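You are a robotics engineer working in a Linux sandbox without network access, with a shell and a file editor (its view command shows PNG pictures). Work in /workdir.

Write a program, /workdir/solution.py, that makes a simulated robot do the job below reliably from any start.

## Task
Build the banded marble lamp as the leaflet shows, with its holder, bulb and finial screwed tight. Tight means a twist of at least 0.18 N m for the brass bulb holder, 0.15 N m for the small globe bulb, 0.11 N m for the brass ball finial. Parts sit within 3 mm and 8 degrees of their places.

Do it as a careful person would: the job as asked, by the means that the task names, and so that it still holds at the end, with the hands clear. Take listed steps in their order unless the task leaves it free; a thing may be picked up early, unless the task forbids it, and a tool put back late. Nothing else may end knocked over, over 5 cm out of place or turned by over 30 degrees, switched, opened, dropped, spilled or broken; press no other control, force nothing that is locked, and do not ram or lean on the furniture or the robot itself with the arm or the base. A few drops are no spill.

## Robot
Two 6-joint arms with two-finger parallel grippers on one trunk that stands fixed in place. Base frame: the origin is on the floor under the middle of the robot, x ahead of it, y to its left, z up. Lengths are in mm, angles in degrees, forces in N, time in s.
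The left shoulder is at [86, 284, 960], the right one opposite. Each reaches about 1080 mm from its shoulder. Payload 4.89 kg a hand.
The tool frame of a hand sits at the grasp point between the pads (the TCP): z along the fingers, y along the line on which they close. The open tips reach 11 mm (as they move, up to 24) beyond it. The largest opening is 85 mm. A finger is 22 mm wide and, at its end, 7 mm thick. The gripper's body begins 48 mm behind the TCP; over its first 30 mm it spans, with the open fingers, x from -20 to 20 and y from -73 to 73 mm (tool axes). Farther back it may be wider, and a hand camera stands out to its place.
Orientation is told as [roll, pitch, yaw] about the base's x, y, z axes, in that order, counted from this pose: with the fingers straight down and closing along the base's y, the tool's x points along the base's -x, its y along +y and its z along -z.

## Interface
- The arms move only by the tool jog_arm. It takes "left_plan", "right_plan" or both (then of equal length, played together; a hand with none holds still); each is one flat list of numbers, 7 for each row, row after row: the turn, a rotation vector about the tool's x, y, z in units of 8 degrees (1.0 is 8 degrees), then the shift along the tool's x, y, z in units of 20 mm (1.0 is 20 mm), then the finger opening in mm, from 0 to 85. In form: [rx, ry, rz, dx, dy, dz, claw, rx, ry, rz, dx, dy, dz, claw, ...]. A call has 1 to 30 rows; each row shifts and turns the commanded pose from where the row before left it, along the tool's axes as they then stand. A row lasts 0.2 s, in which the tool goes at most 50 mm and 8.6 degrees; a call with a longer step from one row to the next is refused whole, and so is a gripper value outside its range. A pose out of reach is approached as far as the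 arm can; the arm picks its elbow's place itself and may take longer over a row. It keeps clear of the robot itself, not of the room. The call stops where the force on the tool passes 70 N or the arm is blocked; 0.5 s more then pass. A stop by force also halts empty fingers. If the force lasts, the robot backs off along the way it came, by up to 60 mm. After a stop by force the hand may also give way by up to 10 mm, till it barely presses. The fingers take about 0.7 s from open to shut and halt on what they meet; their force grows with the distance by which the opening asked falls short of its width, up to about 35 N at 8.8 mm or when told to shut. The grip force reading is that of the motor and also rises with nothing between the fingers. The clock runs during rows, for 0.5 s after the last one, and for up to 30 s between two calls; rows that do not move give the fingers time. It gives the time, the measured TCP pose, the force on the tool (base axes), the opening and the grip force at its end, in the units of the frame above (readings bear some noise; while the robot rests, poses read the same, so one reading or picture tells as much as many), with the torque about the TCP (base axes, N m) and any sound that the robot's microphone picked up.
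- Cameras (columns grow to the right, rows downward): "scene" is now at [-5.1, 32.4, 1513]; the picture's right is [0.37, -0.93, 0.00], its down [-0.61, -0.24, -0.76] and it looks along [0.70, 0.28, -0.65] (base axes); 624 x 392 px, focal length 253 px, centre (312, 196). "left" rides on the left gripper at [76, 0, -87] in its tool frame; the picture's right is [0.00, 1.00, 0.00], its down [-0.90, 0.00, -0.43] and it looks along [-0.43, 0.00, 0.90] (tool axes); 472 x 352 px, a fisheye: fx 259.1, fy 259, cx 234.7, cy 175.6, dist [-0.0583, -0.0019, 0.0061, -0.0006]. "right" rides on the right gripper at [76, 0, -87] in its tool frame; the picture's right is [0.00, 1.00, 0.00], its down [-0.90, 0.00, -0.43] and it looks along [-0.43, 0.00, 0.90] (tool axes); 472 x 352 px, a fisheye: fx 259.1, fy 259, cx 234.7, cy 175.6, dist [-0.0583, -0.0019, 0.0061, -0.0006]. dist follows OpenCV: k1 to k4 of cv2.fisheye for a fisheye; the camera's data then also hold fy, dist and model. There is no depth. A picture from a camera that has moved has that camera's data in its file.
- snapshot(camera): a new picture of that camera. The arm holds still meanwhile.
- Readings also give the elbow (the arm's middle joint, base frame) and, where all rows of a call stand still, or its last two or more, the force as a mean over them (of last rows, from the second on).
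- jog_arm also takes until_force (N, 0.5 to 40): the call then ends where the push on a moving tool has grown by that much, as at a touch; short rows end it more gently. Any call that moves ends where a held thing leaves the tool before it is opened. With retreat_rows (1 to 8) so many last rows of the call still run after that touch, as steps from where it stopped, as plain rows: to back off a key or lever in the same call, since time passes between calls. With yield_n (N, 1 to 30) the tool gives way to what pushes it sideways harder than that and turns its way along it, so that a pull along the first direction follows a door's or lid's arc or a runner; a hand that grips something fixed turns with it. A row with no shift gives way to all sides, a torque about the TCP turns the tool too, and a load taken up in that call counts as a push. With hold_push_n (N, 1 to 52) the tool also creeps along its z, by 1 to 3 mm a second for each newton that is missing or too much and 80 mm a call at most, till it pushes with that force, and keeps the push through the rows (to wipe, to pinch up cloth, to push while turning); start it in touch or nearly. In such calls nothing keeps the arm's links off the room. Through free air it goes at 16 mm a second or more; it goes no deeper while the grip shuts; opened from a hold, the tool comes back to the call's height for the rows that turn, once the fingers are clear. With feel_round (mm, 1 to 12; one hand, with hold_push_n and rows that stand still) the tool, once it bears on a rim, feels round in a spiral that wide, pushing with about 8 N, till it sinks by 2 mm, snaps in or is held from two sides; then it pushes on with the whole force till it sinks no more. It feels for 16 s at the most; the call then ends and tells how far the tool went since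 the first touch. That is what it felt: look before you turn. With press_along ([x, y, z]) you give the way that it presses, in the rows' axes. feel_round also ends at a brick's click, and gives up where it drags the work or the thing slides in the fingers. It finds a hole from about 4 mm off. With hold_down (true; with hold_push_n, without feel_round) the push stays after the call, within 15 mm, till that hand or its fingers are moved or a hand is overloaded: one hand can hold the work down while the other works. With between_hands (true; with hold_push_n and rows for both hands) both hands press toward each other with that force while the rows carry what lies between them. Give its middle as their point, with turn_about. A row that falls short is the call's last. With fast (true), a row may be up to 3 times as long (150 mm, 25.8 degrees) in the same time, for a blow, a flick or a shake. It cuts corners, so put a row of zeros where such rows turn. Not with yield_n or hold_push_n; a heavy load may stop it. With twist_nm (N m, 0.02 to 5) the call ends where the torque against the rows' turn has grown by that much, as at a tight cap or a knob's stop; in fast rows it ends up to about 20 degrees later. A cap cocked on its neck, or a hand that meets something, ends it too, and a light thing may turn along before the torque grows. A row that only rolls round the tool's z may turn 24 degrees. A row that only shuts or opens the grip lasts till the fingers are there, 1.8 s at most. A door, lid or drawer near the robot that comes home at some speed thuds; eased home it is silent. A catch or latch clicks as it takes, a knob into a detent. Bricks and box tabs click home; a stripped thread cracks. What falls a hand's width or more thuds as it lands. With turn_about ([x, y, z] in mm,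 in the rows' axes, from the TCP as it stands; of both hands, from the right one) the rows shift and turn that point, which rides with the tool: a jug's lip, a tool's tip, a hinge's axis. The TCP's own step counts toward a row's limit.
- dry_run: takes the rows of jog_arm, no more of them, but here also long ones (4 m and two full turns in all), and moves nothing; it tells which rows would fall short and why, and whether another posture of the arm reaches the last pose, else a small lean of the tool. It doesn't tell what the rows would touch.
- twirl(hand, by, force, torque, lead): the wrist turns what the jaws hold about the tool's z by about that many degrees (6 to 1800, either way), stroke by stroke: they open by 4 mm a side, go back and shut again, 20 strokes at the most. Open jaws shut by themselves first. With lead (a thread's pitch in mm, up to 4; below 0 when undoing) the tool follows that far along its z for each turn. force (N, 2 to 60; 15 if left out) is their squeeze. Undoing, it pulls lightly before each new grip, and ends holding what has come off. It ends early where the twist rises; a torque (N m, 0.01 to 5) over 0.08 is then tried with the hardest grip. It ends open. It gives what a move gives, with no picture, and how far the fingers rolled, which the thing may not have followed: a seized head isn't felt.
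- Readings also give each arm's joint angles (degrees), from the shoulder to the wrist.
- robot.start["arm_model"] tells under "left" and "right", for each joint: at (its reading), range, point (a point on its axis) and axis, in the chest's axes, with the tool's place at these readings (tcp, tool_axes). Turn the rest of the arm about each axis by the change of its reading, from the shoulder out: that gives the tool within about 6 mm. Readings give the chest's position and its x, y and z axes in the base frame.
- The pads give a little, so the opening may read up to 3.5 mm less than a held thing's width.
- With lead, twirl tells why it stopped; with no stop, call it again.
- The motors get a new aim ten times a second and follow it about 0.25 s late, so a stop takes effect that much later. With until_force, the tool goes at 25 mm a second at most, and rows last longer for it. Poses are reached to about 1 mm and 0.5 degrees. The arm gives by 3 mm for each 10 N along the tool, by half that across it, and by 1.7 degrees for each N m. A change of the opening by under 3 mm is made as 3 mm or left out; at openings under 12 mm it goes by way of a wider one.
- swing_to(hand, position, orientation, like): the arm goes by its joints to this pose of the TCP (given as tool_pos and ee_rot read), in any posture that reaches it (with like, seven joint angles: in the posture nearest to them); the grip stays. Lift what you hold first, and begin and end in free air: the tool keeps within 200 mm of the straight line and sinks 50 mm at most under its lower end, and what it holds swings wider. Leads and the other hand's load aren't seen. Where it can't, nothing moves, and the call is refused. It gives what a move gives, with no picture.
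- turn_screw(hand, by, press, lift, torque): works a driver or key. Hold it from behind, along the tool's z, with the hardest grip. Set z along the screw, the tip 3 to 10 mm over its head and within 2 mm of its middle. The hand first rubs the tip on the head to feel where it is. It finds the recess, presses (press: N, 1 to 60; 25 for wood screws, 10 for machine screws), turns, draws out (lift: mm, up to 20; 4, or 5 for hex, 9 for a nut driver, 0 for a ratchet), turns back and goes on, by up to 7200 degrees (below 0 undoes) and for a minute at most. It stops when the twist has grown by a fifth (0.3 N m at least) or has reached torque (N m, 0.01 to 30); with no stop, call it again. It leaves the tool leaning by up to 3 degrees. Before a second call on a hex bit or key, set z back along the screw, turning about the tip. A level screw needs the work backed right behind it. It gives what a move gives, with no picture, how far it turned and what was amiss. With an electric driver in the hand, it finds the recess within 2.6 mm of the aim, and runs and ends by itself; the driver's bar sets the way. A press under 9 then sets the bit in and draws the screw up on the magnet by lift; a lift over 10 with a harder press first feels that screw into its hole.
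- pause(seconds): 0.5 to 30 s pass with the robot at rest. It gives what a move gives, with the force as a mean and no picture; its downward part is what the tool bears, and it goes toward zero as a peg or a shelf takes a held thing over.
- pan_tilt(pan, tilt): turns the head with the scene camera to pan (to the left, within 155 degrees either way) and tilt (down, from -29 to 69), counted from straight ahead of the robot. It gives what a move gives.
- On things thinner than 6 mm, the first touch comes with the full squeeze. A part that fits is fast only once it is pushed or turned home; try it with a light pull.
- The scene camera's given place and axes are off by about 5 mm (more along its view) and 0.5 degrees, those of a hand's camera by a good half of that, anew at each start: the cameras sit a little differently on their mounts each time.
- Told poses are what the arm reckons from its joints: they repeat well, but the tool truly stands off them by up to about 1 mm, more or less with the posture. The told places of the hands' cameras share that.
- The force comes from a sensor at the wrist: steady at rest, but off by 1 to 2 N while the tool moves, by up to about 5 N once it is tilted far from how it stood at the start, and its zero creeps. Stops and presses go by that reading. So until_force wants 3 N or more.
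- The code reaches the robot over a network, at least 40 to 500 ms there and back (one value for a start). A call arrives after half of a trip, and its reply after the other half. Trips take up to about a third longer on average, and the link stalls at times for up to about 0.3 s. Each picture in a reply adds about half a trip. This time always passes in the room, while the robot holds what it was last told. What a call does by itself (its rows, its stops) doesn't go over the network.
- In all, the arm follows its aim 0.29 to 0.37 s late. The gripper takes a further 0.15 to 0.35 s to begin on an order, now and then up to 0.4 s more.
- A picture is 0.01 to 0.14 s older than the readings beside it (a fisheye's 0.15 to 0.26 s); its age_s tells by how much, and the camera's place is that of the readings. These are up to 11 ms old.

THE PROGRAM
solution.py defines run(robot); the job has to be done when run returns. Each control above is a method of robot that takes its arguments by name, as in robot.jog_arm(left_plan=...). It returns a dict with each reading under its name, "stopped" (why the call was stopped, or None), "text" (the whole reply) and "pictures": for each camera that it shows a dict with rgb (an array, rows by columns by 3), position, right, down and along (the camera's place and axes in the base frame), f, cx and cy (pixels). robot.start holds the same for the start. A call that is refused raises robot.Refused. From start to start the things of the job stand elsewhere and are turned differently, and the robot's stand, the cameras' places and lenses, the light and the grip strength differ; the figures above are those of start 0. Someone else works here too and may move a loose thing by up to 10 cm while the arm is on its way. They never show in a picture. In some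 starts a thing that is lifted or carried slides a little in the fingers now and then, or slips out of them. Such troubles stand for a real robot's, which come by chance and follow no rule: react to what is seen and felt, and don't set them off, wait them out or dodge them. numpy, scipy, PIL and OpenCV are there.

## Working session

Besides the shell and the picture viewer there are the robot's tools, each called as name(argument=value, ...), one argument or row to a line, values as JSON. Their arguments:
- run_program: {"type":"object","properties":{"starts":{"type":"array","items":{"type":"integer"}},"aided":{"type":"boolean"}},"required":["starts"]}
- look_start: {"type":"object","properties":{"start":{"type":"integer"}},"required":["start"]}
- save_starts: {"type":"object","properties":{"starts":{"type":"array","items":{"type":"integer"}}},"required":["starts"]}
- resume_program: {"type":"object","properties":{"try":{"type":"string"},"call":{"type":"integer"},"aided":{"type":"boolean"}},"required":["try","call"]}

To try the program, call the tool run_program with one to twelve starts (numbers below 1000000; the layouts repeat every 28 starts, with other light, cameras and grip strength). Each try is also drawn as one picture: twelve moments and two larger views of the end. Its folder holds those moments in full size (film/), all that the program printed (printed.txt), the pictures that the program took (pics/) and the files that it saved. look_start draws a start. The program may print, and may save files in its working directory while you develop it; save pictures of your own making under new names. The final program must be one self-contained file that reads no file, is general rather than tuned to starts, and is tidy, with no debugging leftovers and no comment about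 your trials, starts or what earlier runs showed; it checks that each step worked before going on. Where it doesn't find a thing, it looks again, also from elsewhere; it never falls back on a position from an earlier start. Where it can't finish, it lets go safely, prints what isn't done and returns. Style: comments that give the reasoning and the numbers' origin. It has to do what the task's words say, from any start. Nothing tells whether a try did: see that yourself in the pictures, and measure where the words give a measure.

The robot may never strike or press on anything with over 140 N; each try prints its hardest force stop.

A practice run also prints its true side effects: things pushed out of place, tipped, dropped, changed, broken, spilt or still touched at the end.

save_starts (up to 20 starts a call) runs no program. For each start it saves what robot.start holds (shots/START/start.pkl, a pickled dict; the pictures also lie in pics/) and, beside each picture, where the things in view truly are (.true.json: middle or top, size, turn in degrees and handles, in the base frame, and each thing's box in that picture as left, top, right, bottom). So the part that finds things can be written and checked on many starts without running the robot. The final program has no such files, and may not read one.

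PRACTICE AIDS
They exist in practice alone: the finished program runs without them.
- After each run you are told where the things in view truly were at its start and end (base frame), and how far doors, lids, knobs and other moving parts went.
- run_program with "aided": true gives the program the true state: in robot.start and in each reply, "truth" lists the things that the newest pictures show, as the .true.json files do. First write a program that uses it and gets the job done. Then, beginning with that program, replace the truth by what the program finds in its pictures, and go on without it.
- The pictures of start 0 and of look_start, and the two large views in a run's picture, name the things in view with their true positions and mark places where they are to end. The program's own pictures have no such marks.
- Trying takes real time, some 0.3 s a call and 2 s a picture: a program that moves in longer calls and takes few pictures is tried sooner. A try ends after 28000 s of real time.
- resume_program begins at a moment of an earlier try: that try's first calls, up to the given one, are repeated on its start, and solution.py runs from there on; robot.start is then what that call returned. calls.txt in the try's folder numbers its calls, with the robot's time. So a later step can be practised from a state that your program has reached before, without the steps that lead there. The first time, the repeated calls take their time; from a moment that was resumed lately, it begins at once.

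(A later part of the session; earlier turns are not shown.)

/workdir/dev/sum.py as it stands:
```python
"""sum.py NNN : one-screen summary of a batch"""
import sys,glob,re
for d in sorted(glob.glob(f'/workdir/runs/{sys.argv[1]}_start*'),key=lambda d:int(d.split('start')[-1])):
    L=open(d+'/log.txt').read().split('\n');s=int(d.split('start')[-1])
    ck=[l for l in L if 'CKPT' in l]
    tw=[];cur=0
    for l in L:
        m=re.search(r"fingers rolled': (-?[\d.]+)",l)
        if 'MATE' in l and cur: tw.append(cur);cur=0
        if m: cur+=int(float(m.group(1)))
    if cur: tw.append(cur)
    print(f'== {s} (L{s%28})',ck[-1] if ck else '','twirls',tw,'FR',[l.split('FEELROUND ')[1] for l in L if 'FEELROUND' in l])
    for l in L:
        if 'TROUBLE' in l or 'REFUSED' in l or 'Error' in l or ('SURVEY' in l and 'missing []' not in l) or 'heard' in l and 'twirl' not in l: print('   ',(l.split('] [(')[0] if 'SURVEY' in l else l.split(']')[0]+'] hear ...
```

run_program(
  starts=[76,77,78,79,80,81,82,83,84,85,86,87],
)

```text
start 76: the program ran to its end; ended at 1853 s after 734 calls; force stops 0; side effects: none; picture: runs/030_start76/film.png
truly, at the start (base frame, mm): marble lamp foot middle [867.0, 172.0, 821.0], turned 175.0 degrees; short marble block middle [719.0, 269.0, 756.0], turned -134.0 degrees; brass band middle [767.0, 645.0, 761.0], turned -98.0 degrees; thin marble block middle [886.0, 688.0, 746.0], turned 79.0 degrees; brass band middle [756.0, 571.0, 761.0], turned -98.0 degrees; thin marble block middle [855.0, 280.0, 746.0], turned 169.0 degrees; brass band middle [746.0, 497.0, 761.0], turned -98.0 degrees; tall marble block middle [854.0, 607.0, 762.0], turned 84.0 degrees; harp saddle middle [889.0, 495.0, 752.0], turned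 -139.0 degrees; brass lamp harp middle [725.0, -156.0, 817.0], turned -104.0 degrees; small lampshade middle [1016.0, -108.0, 794.0], turned -152.0 degrees; brass bulb holder middle [926.0, 290.0, 755.0], turned -97.0 degrees; small globe bulb middle [734.0, 63.0, 759.0], turned 164.0 degrees; brass ball finial middle [868.0, 66.0, 752.0], turned -171.0 degrees; oak parts stand middle [734.0, -112.0, 755.0], turned -104.0 degrees
truly, at the end (base frame, mm): marble lamp foot middle [788.0, 157.0, 821.0], turned -180.0 degrees; short marble block middle [788.0, 158.0, 782.0], turned -180.0 degrees; brass band middle [789.0, 158.0, 801.0], turned 0.0 degrees; thin marble block middle [789.0, 157.0, 828.0], turned 91.0 degrees; brass band middle [788.0, 157.0, 819.0], turned -90.0 degrees; thin marble block middle [789.0, 158.0, 810.0], turned 0.0 degrees; brass band middle [789.0, 157.0, 837.0], turned 0.0 degrees; tall marble block middle [900.0, 311.0, 762.0], turned 57.0 degrees; harp saddle middle [889.0, 495.0, 752.0], turned -139.0 degrees; brass lamp harp middle [725.0, -156.0, 817.0], turned -104.0 degrees; small lampshade middle [1016.0, -108.0, 794.0], turned -152.0 degrees; brass bulb holder middle [720.0, 751.0, 760.0], turned -178.0 degrees; small globe bulb middle [748.0, -54.0, 788.0], turned -12.0 degrees; brass ball finial middle [839.0, 380.0, 760.0], turned -28.0 degrees; oak peg board middle [750.0, 522.0, 751.0], turned -98.0 degrees
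the finial has slipped out; looking again
the band has slipped out; looking again
the band has slipped out; looking again
the foot is not seen where it was; looking again
the foot is not seen where it was; looking again
the foot is not seen where it was; looking again
the foot is not seen where it was; looking again
the foot is not seen where it was; looking again
the foot is not seen where it was; looking again
the foot is not seen where it was; looking again
the foot is not seen where it was; looking again
not fitted: tall block, saddle, holder, bulb, harp, shade, finial
lamp 7 1852s cpu 174

start 77: the program ran to its end; ended at 176 s after 54 calls; force stops 0; side effects: none; picture: runs/030_start77/film.png
truly, at the start (base frame, mm): marble lamp foot middle [784.0, 250.0, 821.0], turned 88.0 degrees; short marble block middle [848.0, 361.0, 756.0], turned 169.0 degrees; brass band middle [671.0, 588.0, 761.0], turned -89.0 degrees; thin marble block middle [719.0, 725.0, 746.0], turned 154.0 degrees; brass band middle [672.0, 513.0, 761.0], turned -89.0 degrees; thin marble block middle [847.0, 469.0, 746.0], turned -4.0 degrees; brass band middle [673.0, 438.0, 761.0], turned -89.0 degrees; tall marble block middle [662.0, 114.0, 762.0], turned 160.0 degrees; harp saddle middle [763.0, 565.0, 752.0], turned 42.0 degrees; brass lamp harp middle [656.0, -128.0, 817.0], turned -93.0 degrees; small lampshade middle [863.0, -112.0, 794.0], turned -151.0 degrees; brass bulb holder middle [788.0, 158.0, 755.0], turned -9.0 degrees; small globe bulb middle [880.0, 100.0, 759.0], turned -168.0 degrees; brass ball finial middle [921.0, 228.0, 752.0], turned -45.0 degrees; oak parts stand middle [658.0, -83.0, 755.0], turned -93.0 degrees; oak peg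 board middle [673.0, 463.0, 751.0], turned -89.0 degrees
truly, at the end (base frame, mm): marble lamp foot middle [784.0, 250.0, 821.0], turned 88.0 degrees; short marble block middle [848.0, 361.0, 756.0], turned 169.0 degrees; brass band middle [671.0, 588.0, 761.0], turned -89.0 degrees; thin marble block middle [719.0, 725.0, 746.0], turned 154.0 degrees; brass band middle [672.0, 513.0, 761.0], turned -89.0 degrees; thin marble block middle [847.0, 469.0, 746.0], turned -4.0 degrees; brass band middle [673.0, 438.0, 761.0], turned -89.0 degrees; tall marble block middle [662.0, 114.0, 762.0], turned 160.0 degrees; harp saddle middle [763.0, 565.0, 752.0], turned 42.0 degrees; brass lamp harp middle [656.0, -128.0, 817.0], turned -93.0 degrees; small lampshade middle [863.0, -112.0, 794.0], turned -151.0 degrees; brass bulb holder middle [727.0, -292.0, 755.0], turned -149.0 degrees; small globe bulb middle [880.0, 100.0, 759.0], turned -168.0 degrees; brass ball finial middle [921.0, 228.0, 752.0], turned -45.0 degrees; oak peg board middle [673.0, 463.0, 751.0], turned -89.0 degrees
the holder did not meet the bench where it should; looking again
there is no place for the holder; looking again
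there is no place for the holder; looking again
there is no place for the holder; looking again
there is no place for the holder; looking again
there is no place for the holder; looking again
there is no place for the holder; looking again
there is no place for the holder; looking again
there is no place for the holder
not fitted: short block, band, thin block, band, thin block, band, tall block, saddle, holder, bulb, harp, shade, finial
lamp 0 176s cpu 33

start 78: the program ran to its end; ended at 1211 s after 336 calls; force stops 0; side effects: none; picture: runs/030_start78/film.png
truly, at the start (base frame, mm): marble lamp foot middle [877.0, 135.0, 821.0], turned 6.0 degrees; short marble block middle [927.0, 6.0, 756.0], turned -122.0 degrees; brass band middle [668.0, 540.0, 761.0], turned -88.0 degrees; thin marble block middle [762.0, 502.0, 746.0], turned -135.0 degrees; brass band middle [671.0, 465.0, 761.0], turned -88.0 degrees; thin marble block middle [946.0, 532.0, 746.0], turned 43.0 degrees; brass band middle [674.0, 390.0, 761.0], turned -88.0 degrees; tall marble block middle [716.0, 665.0, 762.0], turned -49.0 degrees; harp saddle middle [820.0, 394.0, 752.0], turned -33.0 degrees; brass lamp harp middle [660.0, -256.0, 817.0], turned -99.0 degrees; small lampshade middle [924.0, -243.0, 794.0], turned 150.0 degrees; brass bulb holder middle [843.0, 260.0, 755.0], turned 152.0 degrees; small globe bulb middle [648.0, 139.0, 759.0], turned 148.0 degrees; brass ball finial middle [751.0, 250.0, 752.0], turned 62.0 degrees; oak parts stand middle [666.0, -211.0, 755.0], turned -99.0 degrees; oak peg board middle [673.0, 415.0, 751.0], turned -88.0 degrees
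truly, at the end (base frame, mm): marble lamp foot middle [730.0, 12.0, 821.0], turned 0.0 degrees; short marble block middle [730.0, 13.0, 782.0], turned -90.0 degrees; brass band middle [730.0, 12.0, 819.0], turned 90.0 degrees; thin marble block middle [730.0, 12.0, 828.0], turned 0.0 degrees; brass band middle [729.0, 12.0, 801.0], turned 0.0 degrees; thin marble block middle [730.0, 13.0, 810.0], turned 0.0 degrees; brass band middle [730.0, 12.0, 837.0], turned -1.0 degrees; tall marble block middle [730.0, 12.0, 862.0], turned 89.0 degrees; harp saddle middle [730.0, 12.0, 896.0], turned 0.0 degrees; brass lamp harp middle [730.0, 12.0, 955.0], turned 180.0 degrees; small lampshade middle [729.0, 12.0, 960.0], turned 179.0 degrees; brass bulb holder middle [730.0, 12.0, 910.0], turned 51.0 degrees; small globe bulb middle [730.0, 12.0, 944.0], turned 50.0 degrees; brass ball finial middle [730.0, 11.0, 1029.0], turned -140.0 degrees; oak peg board middle [673.0, 415.0, 751.0], turned -88.0 degrees
the lamp is built, and holder, bulb and finial are tight
lamp 14 1211s cpu 76

start 79: the program ran to its end; ended at 1334 s after 384 calls; force stops 0; side effects: none; picture: runs/030_start79/film.png
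truly, at the start (base frame, mm): marble lamp foot middle [878.0, 119.0, 821.0], turned -4.0 degrees; short marble block middle [992.0, 283.0, 756.0], turned 167.0 degrees; brass band middle [702.0, 583.0, 761.0], turned -89.0 degrees; thin marble block middle [884.0, 231.0, 746.0], turned 134.0 degrees; brass band middle [703.0, 508.0, 761.0], turned -89.0 degrees; thin marble block middle [882.0, 469.0, 746.0], turned -48.0 degrees; brass band middle [704.0, 433.0, 761.0], turned -89.0 degrees; tall marble block middle [883.0, 314.0, 762.0], turned 17.0 degrees; harp saddle middle [662.0, 260.0, 752.0], turned -70.0 degrees; brass lamp harp middle [755.0, -107.0, 817.0], turned -117.0 degrees; small lampshade middle [1019.0, -68.0, 794.0], turned 34.0 degrees; brass bulb holder middle [749.0, 191.0, 755.0], turned 167.0 degrees; small globe bulb middle [744.0, 113.0, 759.0], turned 166.0 degrees; brass ball finial middle [1029.0, 141.0, 752.0], turned 54.0 degrees; oak peg board middle [704.0, 458.0, 751.0], turned -89.0 degrees; oak parts stand middle [775.0, -67.0, 755.0], turned -117.0 degrees
truly, at the end (base frame, mm): marble lamp foot middle [791.0, 168.0, 821.0], turned 0.0 degrees; short marble block middle [790.0, 169.0, 782.0], turned -180.0 degrees; brass band middle [791.0, 169.0, 801.0], turned 89.0 degrees; thin marble block middle [790.0, 169.0, 828.0], turned 0.0 degrees; brass band middle [791.0, 168.0, 819.0], turned 89.0 degrees; thin marble block middle [791.0, 168.0, 810.0], turned -90.0 degrees; brass band middle [791.0, 168.0, 837.0], turned -1.0 degrees; tall marble block middle [790.0, 168.0, 862.0], turned -1.0 degrees; harp saddle middle [791.0, 168.0, 896.0], turned 179.0 degrees; brass lamp harp middle [791.0, 168.0, 955.0], turned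 -1.0 degrees; small lampshade middle [790.0, 168.0, 960.0], turned 60.0 degrees; brass bulb holder middle [791.0, 168.0, 910.0], turned -135.0 degrees; small globe bulb middle [791.0, 168.0, 944.0], turned -95.0 degrees; brass ball finial middle [791.0, 168.0, 1029.0], turned 4.0 degrees; oak peg board middle [704.0, 458.0, 751.0], turned -89.0 degrees
the lamp is built, and holder, bulb and finial are tight
lamp 14 1334s cpu 83

start 80: the program ran to its end; ended at 1379 s after 380 calls; force stops 0; side effects: none; picture: runs/030_start80/film.png
truly, at the start (base frame, mm): marble lamp foot middle [933.0, 248.0, 821.0], turned 13.0 degrees; short marble block middle [750.0, 212.0, 756.0], turned -103.0 degrees; brass band middle [789.0, 616.0, 761.0], turned -91.0 degrees; thin marble block middle [863.0, 369.0, 746.0], turned -21.0 degrees; brass band middle [788.0, 541.0, 761.0], turned -91.0 degrees; thin marble block middle [884.0, 580.0, 746.0], turned -147.0 degrees; brass band middle [787.0, 466.0, 761.0], turned -91.0 degrees; tall marble block middle [916.0, 450.0, 762.0], turned -142.0 degrees; harp saddle middle [910.0, 706.0, 752.0], turned -16.0 degrees; brass lamp harp middle [744.0, -50.0, 817.0], turned -93.0 degrees; small lampshade middle [884.0, -57.0, 794.0], turned -178.0 degrees; brass bulb holder middle [773.0, 286.0, 755.0], turned -147.0 degrees; small globe bulb middle [853.0, 193.0, 758.0], turned 100.0 degrees; brass ball finial middle [1013.0, 107.0, 752.0], turned 153.0 degrees; oak parts stand middle [745.0, -5.0, 755.0], turned -93.0 degrees; oak peg board middle [787.0, 491.0, 751.0], turned -91.0 degrees
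truly, at the end (base frame, mm): marble lamp foot middle [826.0, 204.0, 821.0], turned 0.0 degrees; short marble block middle [825.0, 204.0, 782.0], turned 179.0 degrees; brass band middle [826.0, 204.0, 837.0], turned 180.0 degrees; thin marble block middle [826.0, 205.0, 810.0], turned -1.0 degrees; brass band middle [826.0, 204.0, 801.0], turned -92.0 degrees; thin marble block middle [826.0, 205.0, 828.0], turned 179.0 degrees; brass band middle [826.0, 205.0, 819.0], turned -91.0 degrees; tall marble block middle [826.0, 205.0, 862.0], turned 179.0 degrees; harp saddle middle [826.0, 205.0, 896.0], turned -92.0 degrees; brass lamp harp middle [825.0, 205.0, 955.0], turned -91.0 degrees; small lampshade middle [825.0, 205.0, 960.0], turned -152.0 degrees; brass bulb holder middle [826.0, 204.0, 910.0], turned -173.0 degrees; small globe bulb middle [826.0, 204.0, 944.0], turned -9.0 degrees; brass ball finial middle [824.0, 205.0, 1029.0], turned -85.0 degrees
the lamp is built, and holder, bulb and finial are tight
lamp 14 1379s cpu 84

start 81: the program ran to its end; ended at 1220 s after 335 calls; force stops 0; side effects: none; picture: runs/030_start81/film.png
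truly, at the start (base frame, mm): marble lamp foot middle [809.0, 141.0, 821.0], turned 93.0 degrees; short marble block middle [815.0, 265.0, 756.0], turned 168.0 degrees; brass band middle [668.0, 592.0, 761.0], turned -90.0 degrees; thin marble block middle [842.0, 753.0, 746.0], turned 174.0 degrees; brass band middle [667.0, 517.0, 761.0], turned -90.0 degrees; thin marble block middle [841.0, 472.0, 746.0], turned -54.0 degrees; brass band middle [667.0, 442.0, 761.0], turned -90.0 degrees; tall marble block middle [762.0, 667.0, 762.0], turned -98.0 degrees; harp saddle middle [673.0, 284.0, 758.0], turned -16.0 degrees; brass lamp harp middle [655.0, -124.0, 817.0], turned -90.0 degrees; small lampshade middle [951.0, -103.0, 794.0], turned 136.0 degrees; brass bulb holder middle [851.0, 369.0, 755.0], turned -122.0 degrees; small globe bulb middle [675.0, 25.0, 764.0], turned 35.0 degrees; brass ball finial middle [791.0, -298.0, 752.0], turned -15.0 degrees; oak parts stand middle [654.0, -79.0, 755.0], turned -90.0 degrees; oak peg board middle [667.0, 467.0, 751.0], turned -90.0 degrees
truly, at the end (base frame, mm): marble lamp foot middle [805.0, 140.0, 821.0], turned 94.0 degrees; short marble block middle [806.0, 140.0, 782.0], turned -176.0 degrees; brass band middle [805.0, 140.0, 819.0], turned 4.0 degrees; thin marble block middle [806.0, 140.0, 810.0], turned 93.0 degrees; brass band middle [806.0, 140.0, 801.0], turned 93.0 degrees; thin marble block middle [805.0, 140.0, 828.0], turned -87.0 degrees; brass band middle [806.0, 140.0, 837.0], turned 3.0 degrees; tall marble block middle [805.0, 140.0, 861.0], turned 93.0 degrees; harp saddle middle [805.0, 140.0, 895.0], turned 93.0 degrees; brass lamp harp middle [806.0, 140.0, 954.0], turned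 -87.0 degrees; small lampshade middle [806.0, 141.0, 959.0], turned 153.0 degrees; brass bulb holder middle [805.0, 140.0, 909.0], turned 4.0 degrees; small globe bulb middle [805.0, 140.0, 944.0], turned -82.0 degrees; brass ball finial middle [807.0, 140.0, 1028.0], turned -16.0 degrees; oak peg board middle [667.0, 467.0, 751.0], turned -90.0 degrees
the lamp is built, and holder, bulb and finial are tight
lamp 14 1220s cpu 78

start 82: the program ran to its end; ended at 1282 s after 359 calls; force stops 0; side effects: none; picture: runs/030_start82/film.png
truly, at the start (base frame, mm): marble lamp foot middle [750.0, 174.0, 821.0], turned 153.0 degrees; short marble block middle [917.0, 367.0, 756.0], turned 80.0 degrees; brass band middle [652.0, 570.0, 761.0], turned -87.0 degrees; thin marble block middle [826.0, 464.0, 746.0], turned -127.0 degrees; brass band middle [655.0, 495.0, 761.0], turned -87.0 degrees; thin marble block middle [728.0, 701.0, 746.0], turned 122.0 degrees; brass band middle [659.0, 420.0, 761.0], turned -87.0 degrees; tall marble block middle [910.0, 514.0, 762.0], turned -156.0 degrees; harp saddle middle [918.0, 156.0, 752.0], turned -161.0 degrees; brass lamp harp middle [675.0, -207.0, 817.0], turned -92.0 degrees; small lampshade middle [824.0, -163.0, 794.0], turned 89.0 degrees; brass bulb holder middle [760.0, -8.0, 755.0], turned -161.0 degrees; small globe bulb middle [874.0, -32.0, 759.0], turned 22.0 degrees; brass ball finial middle [759.0, 311.0, 752.0], turned 25.0 degrees; oak parts stand middle [675.0, -162.0, 755.0], turned -92.0 degrees; oak peg board middle [658.0, 445.0, 751.0], turned -87.0 degrees
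truly, at the end (base frame, mm): marble lamp foot middle [706.0, 49.0, 821.0], turned 180.0 degrees; short marble block middle [706.0, 49.0, 782.0], turned -90.0 degrees; brass band middle [706.0, 49.0, 819.0], turned 89.0 degrees; thin marble block middle [707.0, 49.0, 810.0], turned 179.0 degrees; brass band middle [706.0, 49.0, 801.0], turned -1.0 degrees; thin marble block middle [707.0, 49.0, 828.0], turned -91.0 degrees; brass band middle [706.0, 49.0, 837.0], turned -1.0 degrees; tall marble block middle [706.0, 49.0, 862.0], turned 179.0 degrees; harp saddle middle [707.0, 49.0, 896.0], turned 180.0 degrees; brass lamp harp middle [707.0, 49.0, 955.0], turned 180.0 degrees; small lampshade middle [706.0, 49.0, 960.0], turned -123.0 degrees; brass bulb holder middle [706.0, 49.0, 910.0], turned -157.0 degrees; small globe bulb middle [706.0, 49.0, 944.0], turned -37.0 degrees; brass ball finial middle [707.0, 50.0, 1028.0], turned 54.0 degrees; oak peg board middle [658.0, 445.0, 751.0], turned -87.0 degrees
the lamp is built, and holder, bulb and finial are tight
lamp 14 1282s cpu 77

start 83: the program ran to its end; ended at 1363 s after 374 calls; force stops 0; side effects: none; picture: runs/030_start83/film.png
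truly, at the start (base frame, mm): marble lamp foot middle [846.0, 239.0, 821.0], turned 135.0 degrees; short marble block middle [676.0, 201.0, 756.0], turned 33.0 degrees; brass band middle [675.0, 556.0, 761.0], turned -85.0 degrees; thin marble block middle [809.0, 528.0, 746.0], turned 168.0 degrees; brass band middle [682.0, 482.0, 761.0], turned -85.0 degrees; thin marble block middle [918.0, 519.0, 746.0], turned -85.0 degrees; brass band middle [688.0, 407.0, 761.0], turned -85.0 degrees; tall marble block middle [884.0, 418.0, 762.0], turned -92.0 degrees; harp saddle middle [690.0, 282.0, 762.0], turned -6.0 degrees; brass lamp harp middle [665.0, -225.0, 817.0], turned -109.0 degrees; small lampshade middle [920.0, 44.0, 794.0], turned 4.0 degrees; brass bulb holder middle [865.0, -124.0, 755.0], turned -47.0 degrees; small globe bulb middle [742.0, 96.0, 759.0], turned 124.0 degrees; brass ball finial middle [772.0, -10.0, 752.0], turned -11.0 degrees; oak parts stand middle [678.0, -182.0, 755.0], turned -109.0 degrees; oak peg board middle [686.0, 432.0, 751.0], turned -85.0 degrees
truly, at the end (base frame, mm): marble lamp foot middle [727.0, 53.0, 821.0], turned -180.0 degrees; short marble block middle [727.0, 53.0, 782.0], turned 0.0 degrees; brass band middle [727.0, 53.0, 819.0], turned 90.0 degrees; thin marble block middle [727.0, 53.0, 810.0], turned 89.0 degrees; brass band middle [727.0, 53.0, 801.0], turned 90.0 degrees; thin marble block middle [727.0, 53.0, 828.0], turned 89.0 degrees; brass band middle [727.0, 53.0, 837.0], turned 89.0 degrees; tall marble block middle [727.0, 53.0, 862.0], turned -91.0 degrees; harp saddle middle [727.0, 53.0, 896.0], turned 91.0 degrees; brass lamp harp middle [727.0, 53.0, 955.0], turned -89.0 degrees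; small lampshade middle [727.0, 53.0, 959.0], turned -27.0 degrees; brass bulb holder middle [727.0, 53.0, 910.0], turned -51.0 degrees; small globe bulb middle [727.0, 53.0, 944.0], turned -129.0 degrees; brass ball finial middle [728.0, 53.0, 1028.0], turned -102.0 degrees; oak peg board middle [686.0, 432.0, 751.0], turned -85.0 degrees
the lamp is built, and holder, bulb and finial are tight
lamp 14 1363s cpu 79

start 84: the program ran to its end; ended at 1412 s after 431 calls; force stops 0; side effects: none; picture: runs/030_start84/film.png
truly, at the start (base frame, mm): marble lamp foot middle [953.0, 3.0, 821.0], turned -90.0 degrees; short marble block middle [904.0, 267.0, 756.0], turned -154.0 degrees; brass band middle [657.0, 520.0, 761.0], turned -91.0 degrees; thin marble block middle [823.0, 638.0, 746.0], turned -10.0 degrees; brass band middle [656.0, 445.0, 761.0], turned -91.0 degrees; thin marble block middle [742.0, 193.0, 746.0], turned 26.0 degrees; brass band middle [655.0, 370.0, 761.0], turned -91.0 degrees; tall marble block middle [912.0, 435.0, 762.0], turned 153.0 degrees; harp saddle middle [770.0, 358.0, 752.0], turned 90.0 degrees; brass lamp harp middle [680.0, -182.0, 817.0], turned -85.0 degrees; small lampshade middle [853.0, -196.0, 794.0], turned 110.0 degrees; brass bulb holder middle [671.0, 26.0, 755.0], turned 39.0 degrees; small globe bulb middle [799.0, -14.0, 759.0], turned -83.0 degrees; brass ball finial middle [839.0, 190.0, 752.0], turned 123.0 degrees; oak parts stand middle [675.0, -137.0, 755.0], turned -85.0 degrees; oak peg board middle [655.0, 395.0, 751.0], turned -91.0 degrees
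truly, at the end (base frame, mm): marble lamp foot middle [695.0, 59.0, 821.0], turned -90.0 degrees; short marble block middle [695.0, 59.0, 782.0], turned -180.0 degrees; brass band middle [695.0, 60.0, 819.0], turned 0.0 degrees; thin marble block middle [695.0, 60.0, 810.0], turned -90.0 degrees; brass band middle [695.0, 60.0, 801.0], turned 0.0 degrees; thin marble block middle [695.0, 60.0, 828.0], turned 179.0 degrees; brass band middle [695.0, 59.0, 837.0], turned -1.0 degrees; tall marble block middle [695.0, 59.0, 862.0], turned 89.0 degrees; harp saddle middle [695.0, 60.0, 896.0], turned -1.0 degrees; brass lamp harp middle [695.0, 60.0, 955.0], turned 0.0 degrees; small lampshade middle [695.0, 59.0, 960.0], turned -124.0 degrees; brass bulb holder middle [695.0, 59.0, 910.0], turned -146.0 degrees; small globe bulb middle [695.0, 59.0, 944.0], turned -160.0 degrees; brass ball finial middle [695.0, 60.0, 1028.0], turned 138.0 degrees; oak peg board middle [655.0, 395.0, 751.0], turned -91.0 degrees
the foot did not meet the bench where it should; looking again
the foot has slipped out; looking again
the lamp is built, and holder, bulb and finial are tight
lamp 14 1412s cpu 99

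start 85: the program ran to its end; ended at 1313 s after 382 calls; force stops 0; side effects: none; picture: runs/030_start85/film.png
truly, at the start (base frame, mm): marble lamp foot middle [844.0, 147.0, 821.0], turned -90.0 degrees; short marble block middle [952.0, 349.0, 756.0], turned -82.0 degrees; brass band middle [649.0, 577.0, 761.0], turned -90.0 degrees; thin marble block middle [887.0, 276.0, 746.0], turned -96.0 degrees; brass band middle [649.0, 502.0, 761.0], turned -90.0 degrees; thin marble block middle [781.0, 299.0, 746.0], turned -179.0 degrees; brass band middle [649.0, 427.0, 761.0], turned -90.0 degrees; tall marble block middle [911.0, 578.0, 762.0], turned 12.0 degrees; harp saddle middle [864.0, 252.0, 759.0], turned 141.0 degrees; brass lamp harp middle [764.0, -254.0, 817.0], turned -77.0 degrees; small lampshade middle [1017.0, 22.0, 794.0], turned 68.0 degrees; brass bulb holder middle [720.0, 180.0, 755.0], turned -73.0 degrees; small globe bulb middle [692.0, -26.0, 759.0], turned 154.0 degrees; brass ball finial middle [657.0, 164.0, 752.0], turned -141.0 degrees; oak peg board middle [649.0, 452.0, 751.0], turned -90.0 degrees; oak parts stand middle [753.0, -210.0, 755.0], turned -77.0 degrees
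truly, at the end (base frame, mm): marble lamp foot middle [730.0, 13.0, 821.0], turned -90.0 degrees; short marble block middle [730.0, 13.0, 782.0], turned -90.0 degrees; brass band middle [729.0, 13.0, 819.0], turned 89.0 degrees; thin marble block middle [729.0, 13.0, 828.0], turned 89.0 degrees; brass band middle [730.0, 12.0, 801.0], turned -90.0 degrees; thin marble block middle [729.0, 13.0, 810.0], turned -1.0 degrees; brass band middle [730.0, 12.0, 837.0], turned 89.0 degrees; tall marble block middle [730.0, 13.0, 862.0], turned -1.0 degrees; harp saddle middle [730.0, 13.0, 896.0], turned -2.0 degrees; brass lamp harp middle [730.0, 13.0, 955.0], turned 178.0 degrees; small lampshade middle [729.0, 13.0, 960.0], turned 117.0 degrees; brass bulb holder middle [730.0, 13.0, 910.0], turned 149.0 degrees; small globe bulb middle [730.0, 13.0, 944.0], turned 9.0 degrees; brass ball finial middle [730.0, 14.0, 1029.0], turned -139.0 degrees; oak peg board middle [649.0, 452.0, 751.0], turned -90.0 degrees
the lamp is built, and holder, bulb and finial are tight
lamp 14 1313s cpu 80

start 86: the program ran to its end; ended at 1366 s after 363 calls; force stops 0; side effects: none; picture: runs/030_start86/film.png
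truly, at the start (base frame, mm): marble lamp foot middle [876.0, 189.0, 821.0], turned 89.0 degrees; short marble block middle [810.0, 312.0, 756.0], turned 10.0 degrees; brass band middle [701.0, 543.0, 761.0], turned -88.0 degrees; thin marble block middle [858.0, 619.0, 746.0], turned 13.0 degrees; brass band middle [704.0, 468.0, 761.0], turned -88.0 degrees; thin marble block middle [726.0, 638.0, 746.0], turned -74.0 degrees; brass band middle [707.0, 393.0, 761.0], turned -88.0 degrees; tall marble block middle [801.0, 529.0, 762.0], turned -63.0 degrees; harp saddle middle [916.0, 505.0, 752.0], turned -93.0 degrees; brass lamp harp middle [810.0, -239.0, 817.0], turned -90.0 degrees; small lampshade middle [978.0, -125.0, 794.0], turned -98.0 degrees; brass bulb holder middle [767.0, -63.0, 755.0], turned 175.0 degrees; small globe bulb middle [718.0, 101.0, 759.0], turned 63.0 degrees; brass ball finial middle [948.0, 85.0, 752.0], turned -103.0 degrees; oak peg board middle [706.0, 418.0, 751.0], turned -88.0 degrees; oak parts stand middle [809.0, -194.0, 755.0], turned -90.0 degrees
truly, at the end (base frame, mm): marble lamp foot middle [729.0, -12.0, 821.0], turned 89.0 degrees; short marble block middle [729.0, -12.0, 782.0], turned 179.0 degrees; brass band middle [729.0, -12.0, 801.0], turned -1.0 degrees; thin marble block middle [729.0, -12.0, 828.0], turned -2.0 degrees; brass band middle [729.0, -11.0, 819.0], turned 88.0 degrees; thin marble block middle [729.0, -11.0, 810.0], turned 89.0 degrees; brass band middle [729.0, -12.0, 837.0], turned 88.0 degrees; tall marble block middle [729.0, -12.0, 862.0], turned 88.0 degrees; harp saddle middle [729.0, -12.0, 896.0], turned -1.0 degrees; brass lamp harp middle [729.0, -13.0, 955.0], turned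 179.0 degrees; small lampshade middle [728.0, -12.0, 960.0], turned -61.0 degrees; brass bulb holder middle [729.0, -12.0, 910.0], turned 138.0 degrees; small globe bulb middle [729.0, -12.0, 944.0], turned 35.0 degrees; brass ball finial middle [728.0, -14.0, 1029.0], turned -112.0 degrees; oak peg board middle [706.0, 418.0, 751.0], turned -88.0 degrees
the lamp is built, and holder, bulb and finial are tight
lamp 14 1366s cpu 75

start 87: the program ran to its end; ended at 1479 s after 439 calls; force stops 0; side effects: none; picture: runs/030_start87/film.png
truly, at the start (base frame, mm): marble lamp foot middle [859.0, 161.0, 821.0], turned -88.0 degrees; short marble block middle [952.0, 434.0, 756.0], turned -80.0 degrees; brass band middle [713.0, 594.0, 761.0], turned -86.0 degrees; thin marble block middle [820.0, 423.0, 746.0], turned -95.0 degrees; brass band middle [719.0, 519.0, 761.0], turned -86.0 degrees; thin marble block middle [831.0, 567.0, 746.0], turned 108.0 degrees; brass band middle [724.0, 444.0, 761.0], turned -86.0 degrees; tall marble block middle [911.0, 312.0, 762.0], turned 131.0 degrees; harp saddle middle [829.0, 428.0, 764.0], turned -33.0 degrees; brass lamp harp middle [740.0, -286.0, 817.0], turned -92.0 degrees; small lampshade middle [884.0, -19.0, 794.0], turned -58.0 degrees; brass bulb holder middle [718.0, 132.0, 755.0], turned 110.0 degrees; small globe bulb middle [703.0, -127.0, 759.0], turned -84.0 degrees; brass ball finial middle [875.0, -159.0, 752.0], turned 70.0 degrees; oak peg board middle [722.0, 469.0, 751.0], turned -86.0 degrees; oak parts stand middle [740.0, -241.0, 755.0], turned -92.0 degrees
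truly, at the end (base frame, mm): marble lamp foot middle [724.0, -7.0, 821.0], turned -87.0 degrees; short marble block middle [725.0, -7.0, 782.0], turned -87.0 degrees; brass band middle [724.0, -7.0, 801.0], turned 92.0 degrees; thin marble block middle [724.0, -7.0, 828.0], turned -88.0 degrees; brass band middle [724.0, -7.0, 819.0], turned 2.0 degrees; thin marble block middle [724.0, -7.0, 810.0], turned 92.0 degrees; brass band middle [724.0, -7.0, 837.0], turned 92.0 degrees; tall marble block middle [724.0, -7.0, 862.0], turned 92.0 degrees; harp saddle middle [724.0, -7.0, 896.0], turned -177.0 degrees; brass lamp harp middle [724.0, -6.0, 955.0], turned -177.0 degrees; small lampshade middle [724.0, -6.0, 960.0], turned 1.0 degrees; brass bulb holder middle [724.0, -7.0, 910.0], turned 145.0 degrees; small globe bulb middle [724.0, -7.0, 944.0], turned -109.0 degrees; brass ball finial middle [724.0, -6.0, 1029.0], turned 70.0 degrees; oak peg board middle [722.0, 469.0, 751.0], turned -86.0 degrees
the tall block is not seen where it was; looking again
the left arm finds no free way; looking again
the lamp is built, and holder, bulb and finial are tight
lamp 14 1479s cpu 98
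```

```bash
cd /workdir; ls; ls src dev; wc -l src/*
```

```text
__pycache__
dev
pics
runs
shots
solution.py
src
start0
tl.py
dev:
build.sh
ck.py
dv.py
e1.py
e2.py
e3.py
e4.py
e5.py
ed.py
geo0.pkl
geo1.py
geo2.py
harness.py
kin.py
lg.sh
lk.py
m0.pkl
map.py
map2.py
sim.py
simall.sh
sum.py
t1.py
t10.py
t11.py
t12.py
t13.py
t14.py
t15.py
t16.py
t17.py
t18.py
t19.py
t2.py
t20.py
t21.py
t22.py
t23.py
t24.py
t25.py
t26.py
t27.py
t28.py
t29.py
t3.py
t30.py
t31.py
t32.py
t33.py
t34.py
t35.py
t36.py
t37.py
t38.py
t39.py
t4.py
t40.py
t41.py
t42.py
t43.py
t44.py
t45.py
t46.py
t47.py
t48.py
t49.py
t5.py
t50.py
t6.py
t6b.py
t7.py
t8.py
t9.py
vlib.py
why.py
x_cwd.py
x_drop.py
x_h.py
x_n.py
x_one.py
x_stack.py
x_t.py
x_t2.py
xlib.py

src:
10_geom.py
20_parts.py
30_cam.py
40_find.py
50_reach.py
60_arm.py
70_plan.py
80_shop.py
90_job.py
   241 src/10_geom.py
    80 src/20_parts.py
   314 src/30_cam.py
   329 src/40_find.py
   238 src/50_reach.py
   114 src/60_arm.py
   367 src/70_plan.py
   276 src/80_shop.py
   447 src/90_job.py
  2406 total
```

```bash
cd /workdir/dev; python3 sum.py 030; cat lg.sh
```

```text
== 76 (L20) [725 1831s] CKPT 7  cpu 173 twirls [] FR ['band 151.5']
    [124 335s] TROUBLE the finial has slipped out
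    [207 568s] TROUBLE the band has slipped out
    [295 804s] TROUBLE the band has slipped out
    [396 1060s] TROUBLE the foot is not seen where it was
    [443 1174s] TROUBLE the foot is not seen where it was
    [490 1288s] TROUBLE the foot is not seen where it was
    [537 1397s] TROUBLE the foot is not seen where it was
    [584 1508s] TROUBLE the foot is not seen where it was
    [631 1615s] TROUBLE the foot is not seen where it was
    [678 1722s] TROUBLE the foot is not seen where it was
    [725 1831s] TROUBLE the foot is not seen where it was
== 77 (L21) [49 159s] CKPT 0  cpu 33 twirls [] FR []
    [48 155s] TROUBLE the holder did not meet the bench where it should
    [49 159s] TROUBLE there is no place for the holder
    [49 159s] TROUBLE there is no place for the holder
    [49 159s] TROUBLE there is no place for the holder
    [49 159s] TROUBLE there is no place for the holder
    [49 159s] TROUBLE there is no place for the holder
    [49 159s] TROUBLE there is no place for the holder
    [49 159s] TROUBLE there is no place for the holder
    [49 159s] TROUBLE there is no place for the holder
== 78 (L22) [335 1203s] CKPT 14  cpu 75 twirls [1421, 1069, 2175] FR ['band 151.3', 'thin block 149.5', 'band 150.6']
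== 79 (L23) [383 1328s] CKPT 14  cpu 83 twirls [1462, 1069, 2164] FR ['band 150.1', 'thin block 148.8', 'tall block 148.4']
== 80 (L24) [379 1373s] CKPT 14  cpu 84 twirls [1422, 1069, 2164] FR ['band 150.0', 'band 151.5']
== 81 (L25) [334 1214s] CKPT 14  cpu 78 twirls [1447, 1070, 2162] FR ['short block 148.5', 'band 147.5', 'tall block 163.2', 'tall block 131.4', 'tall block 125.7']
== 82 (L26) [358 1276s] CKPT 14  cpu 77 twirls [1421, 1086, 2167] FR ['bulb 26.7', 'short block 50.8', 'band 149.5', 'band 147.7', 'tall block 148.6', 'harp 167.1']
== 83 (L27) [373 1356s] CKPT 14  cpu 79 twirls [1421, 1090, 2165] FR ['band 151.0', 'thin block 148.4']
== 84 (L0) [430 1405s] CKPT 14  cpu 99 twirls [1434, 1069, 2179] FR ['band 151.1', 'thin block 149.4', 'tall block 149.5']
    [100 282s] TROUBLE the foot did not meet the bench where it should
    [146 392s] TROUBLE the foot has slipped out
== 85 (L1) [381 1306s] CKPT 14  cpu 80 twirls [1434, 1068, 2168] FR ['short block 149.2', 'band 149.1', 'band 148.6', 'thin block 149.4', 'tall block 149.1', 'holder 163.3']
== 86 (L2) [362 1359s] CKPT 14  cpu 75 twirls [1385, 1068, 2167] FR ['short block 151.0', 'band 150.6', 'thin block 149.7', 'band 149.3', 'thin block 149.8', 'tall block 163.0']
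== 87 (L3) [438 1471s] CKPT 14  cpu 98 twirls [1423, 1069, 2179] FR ['band 148.3', 'thin block 149.5', 'tall block 148.7', 'bulb 186.4']
    [228 594s] TROUBLE the tall block is not seen where it was
    [363 1131s] TROUBLE the left arm finds no free way
#!/bin/bash
# lg.sh run from to : log lines between call numbers
awk -v a=${2:-0} -v b=${3:-99999} '{n=substr($1,2)+0} n>=a && n<=b' /workdir/runs/$1/log.txt | sed 's/array(//g; s/np.float64//g; s/, /,/g; s/stopped in row/STOP/; s/the force on the tool changed by as much.*asked/touch/; s/the force on the tool changed by .*/touch/' | cut -c1-${4:-230}
```

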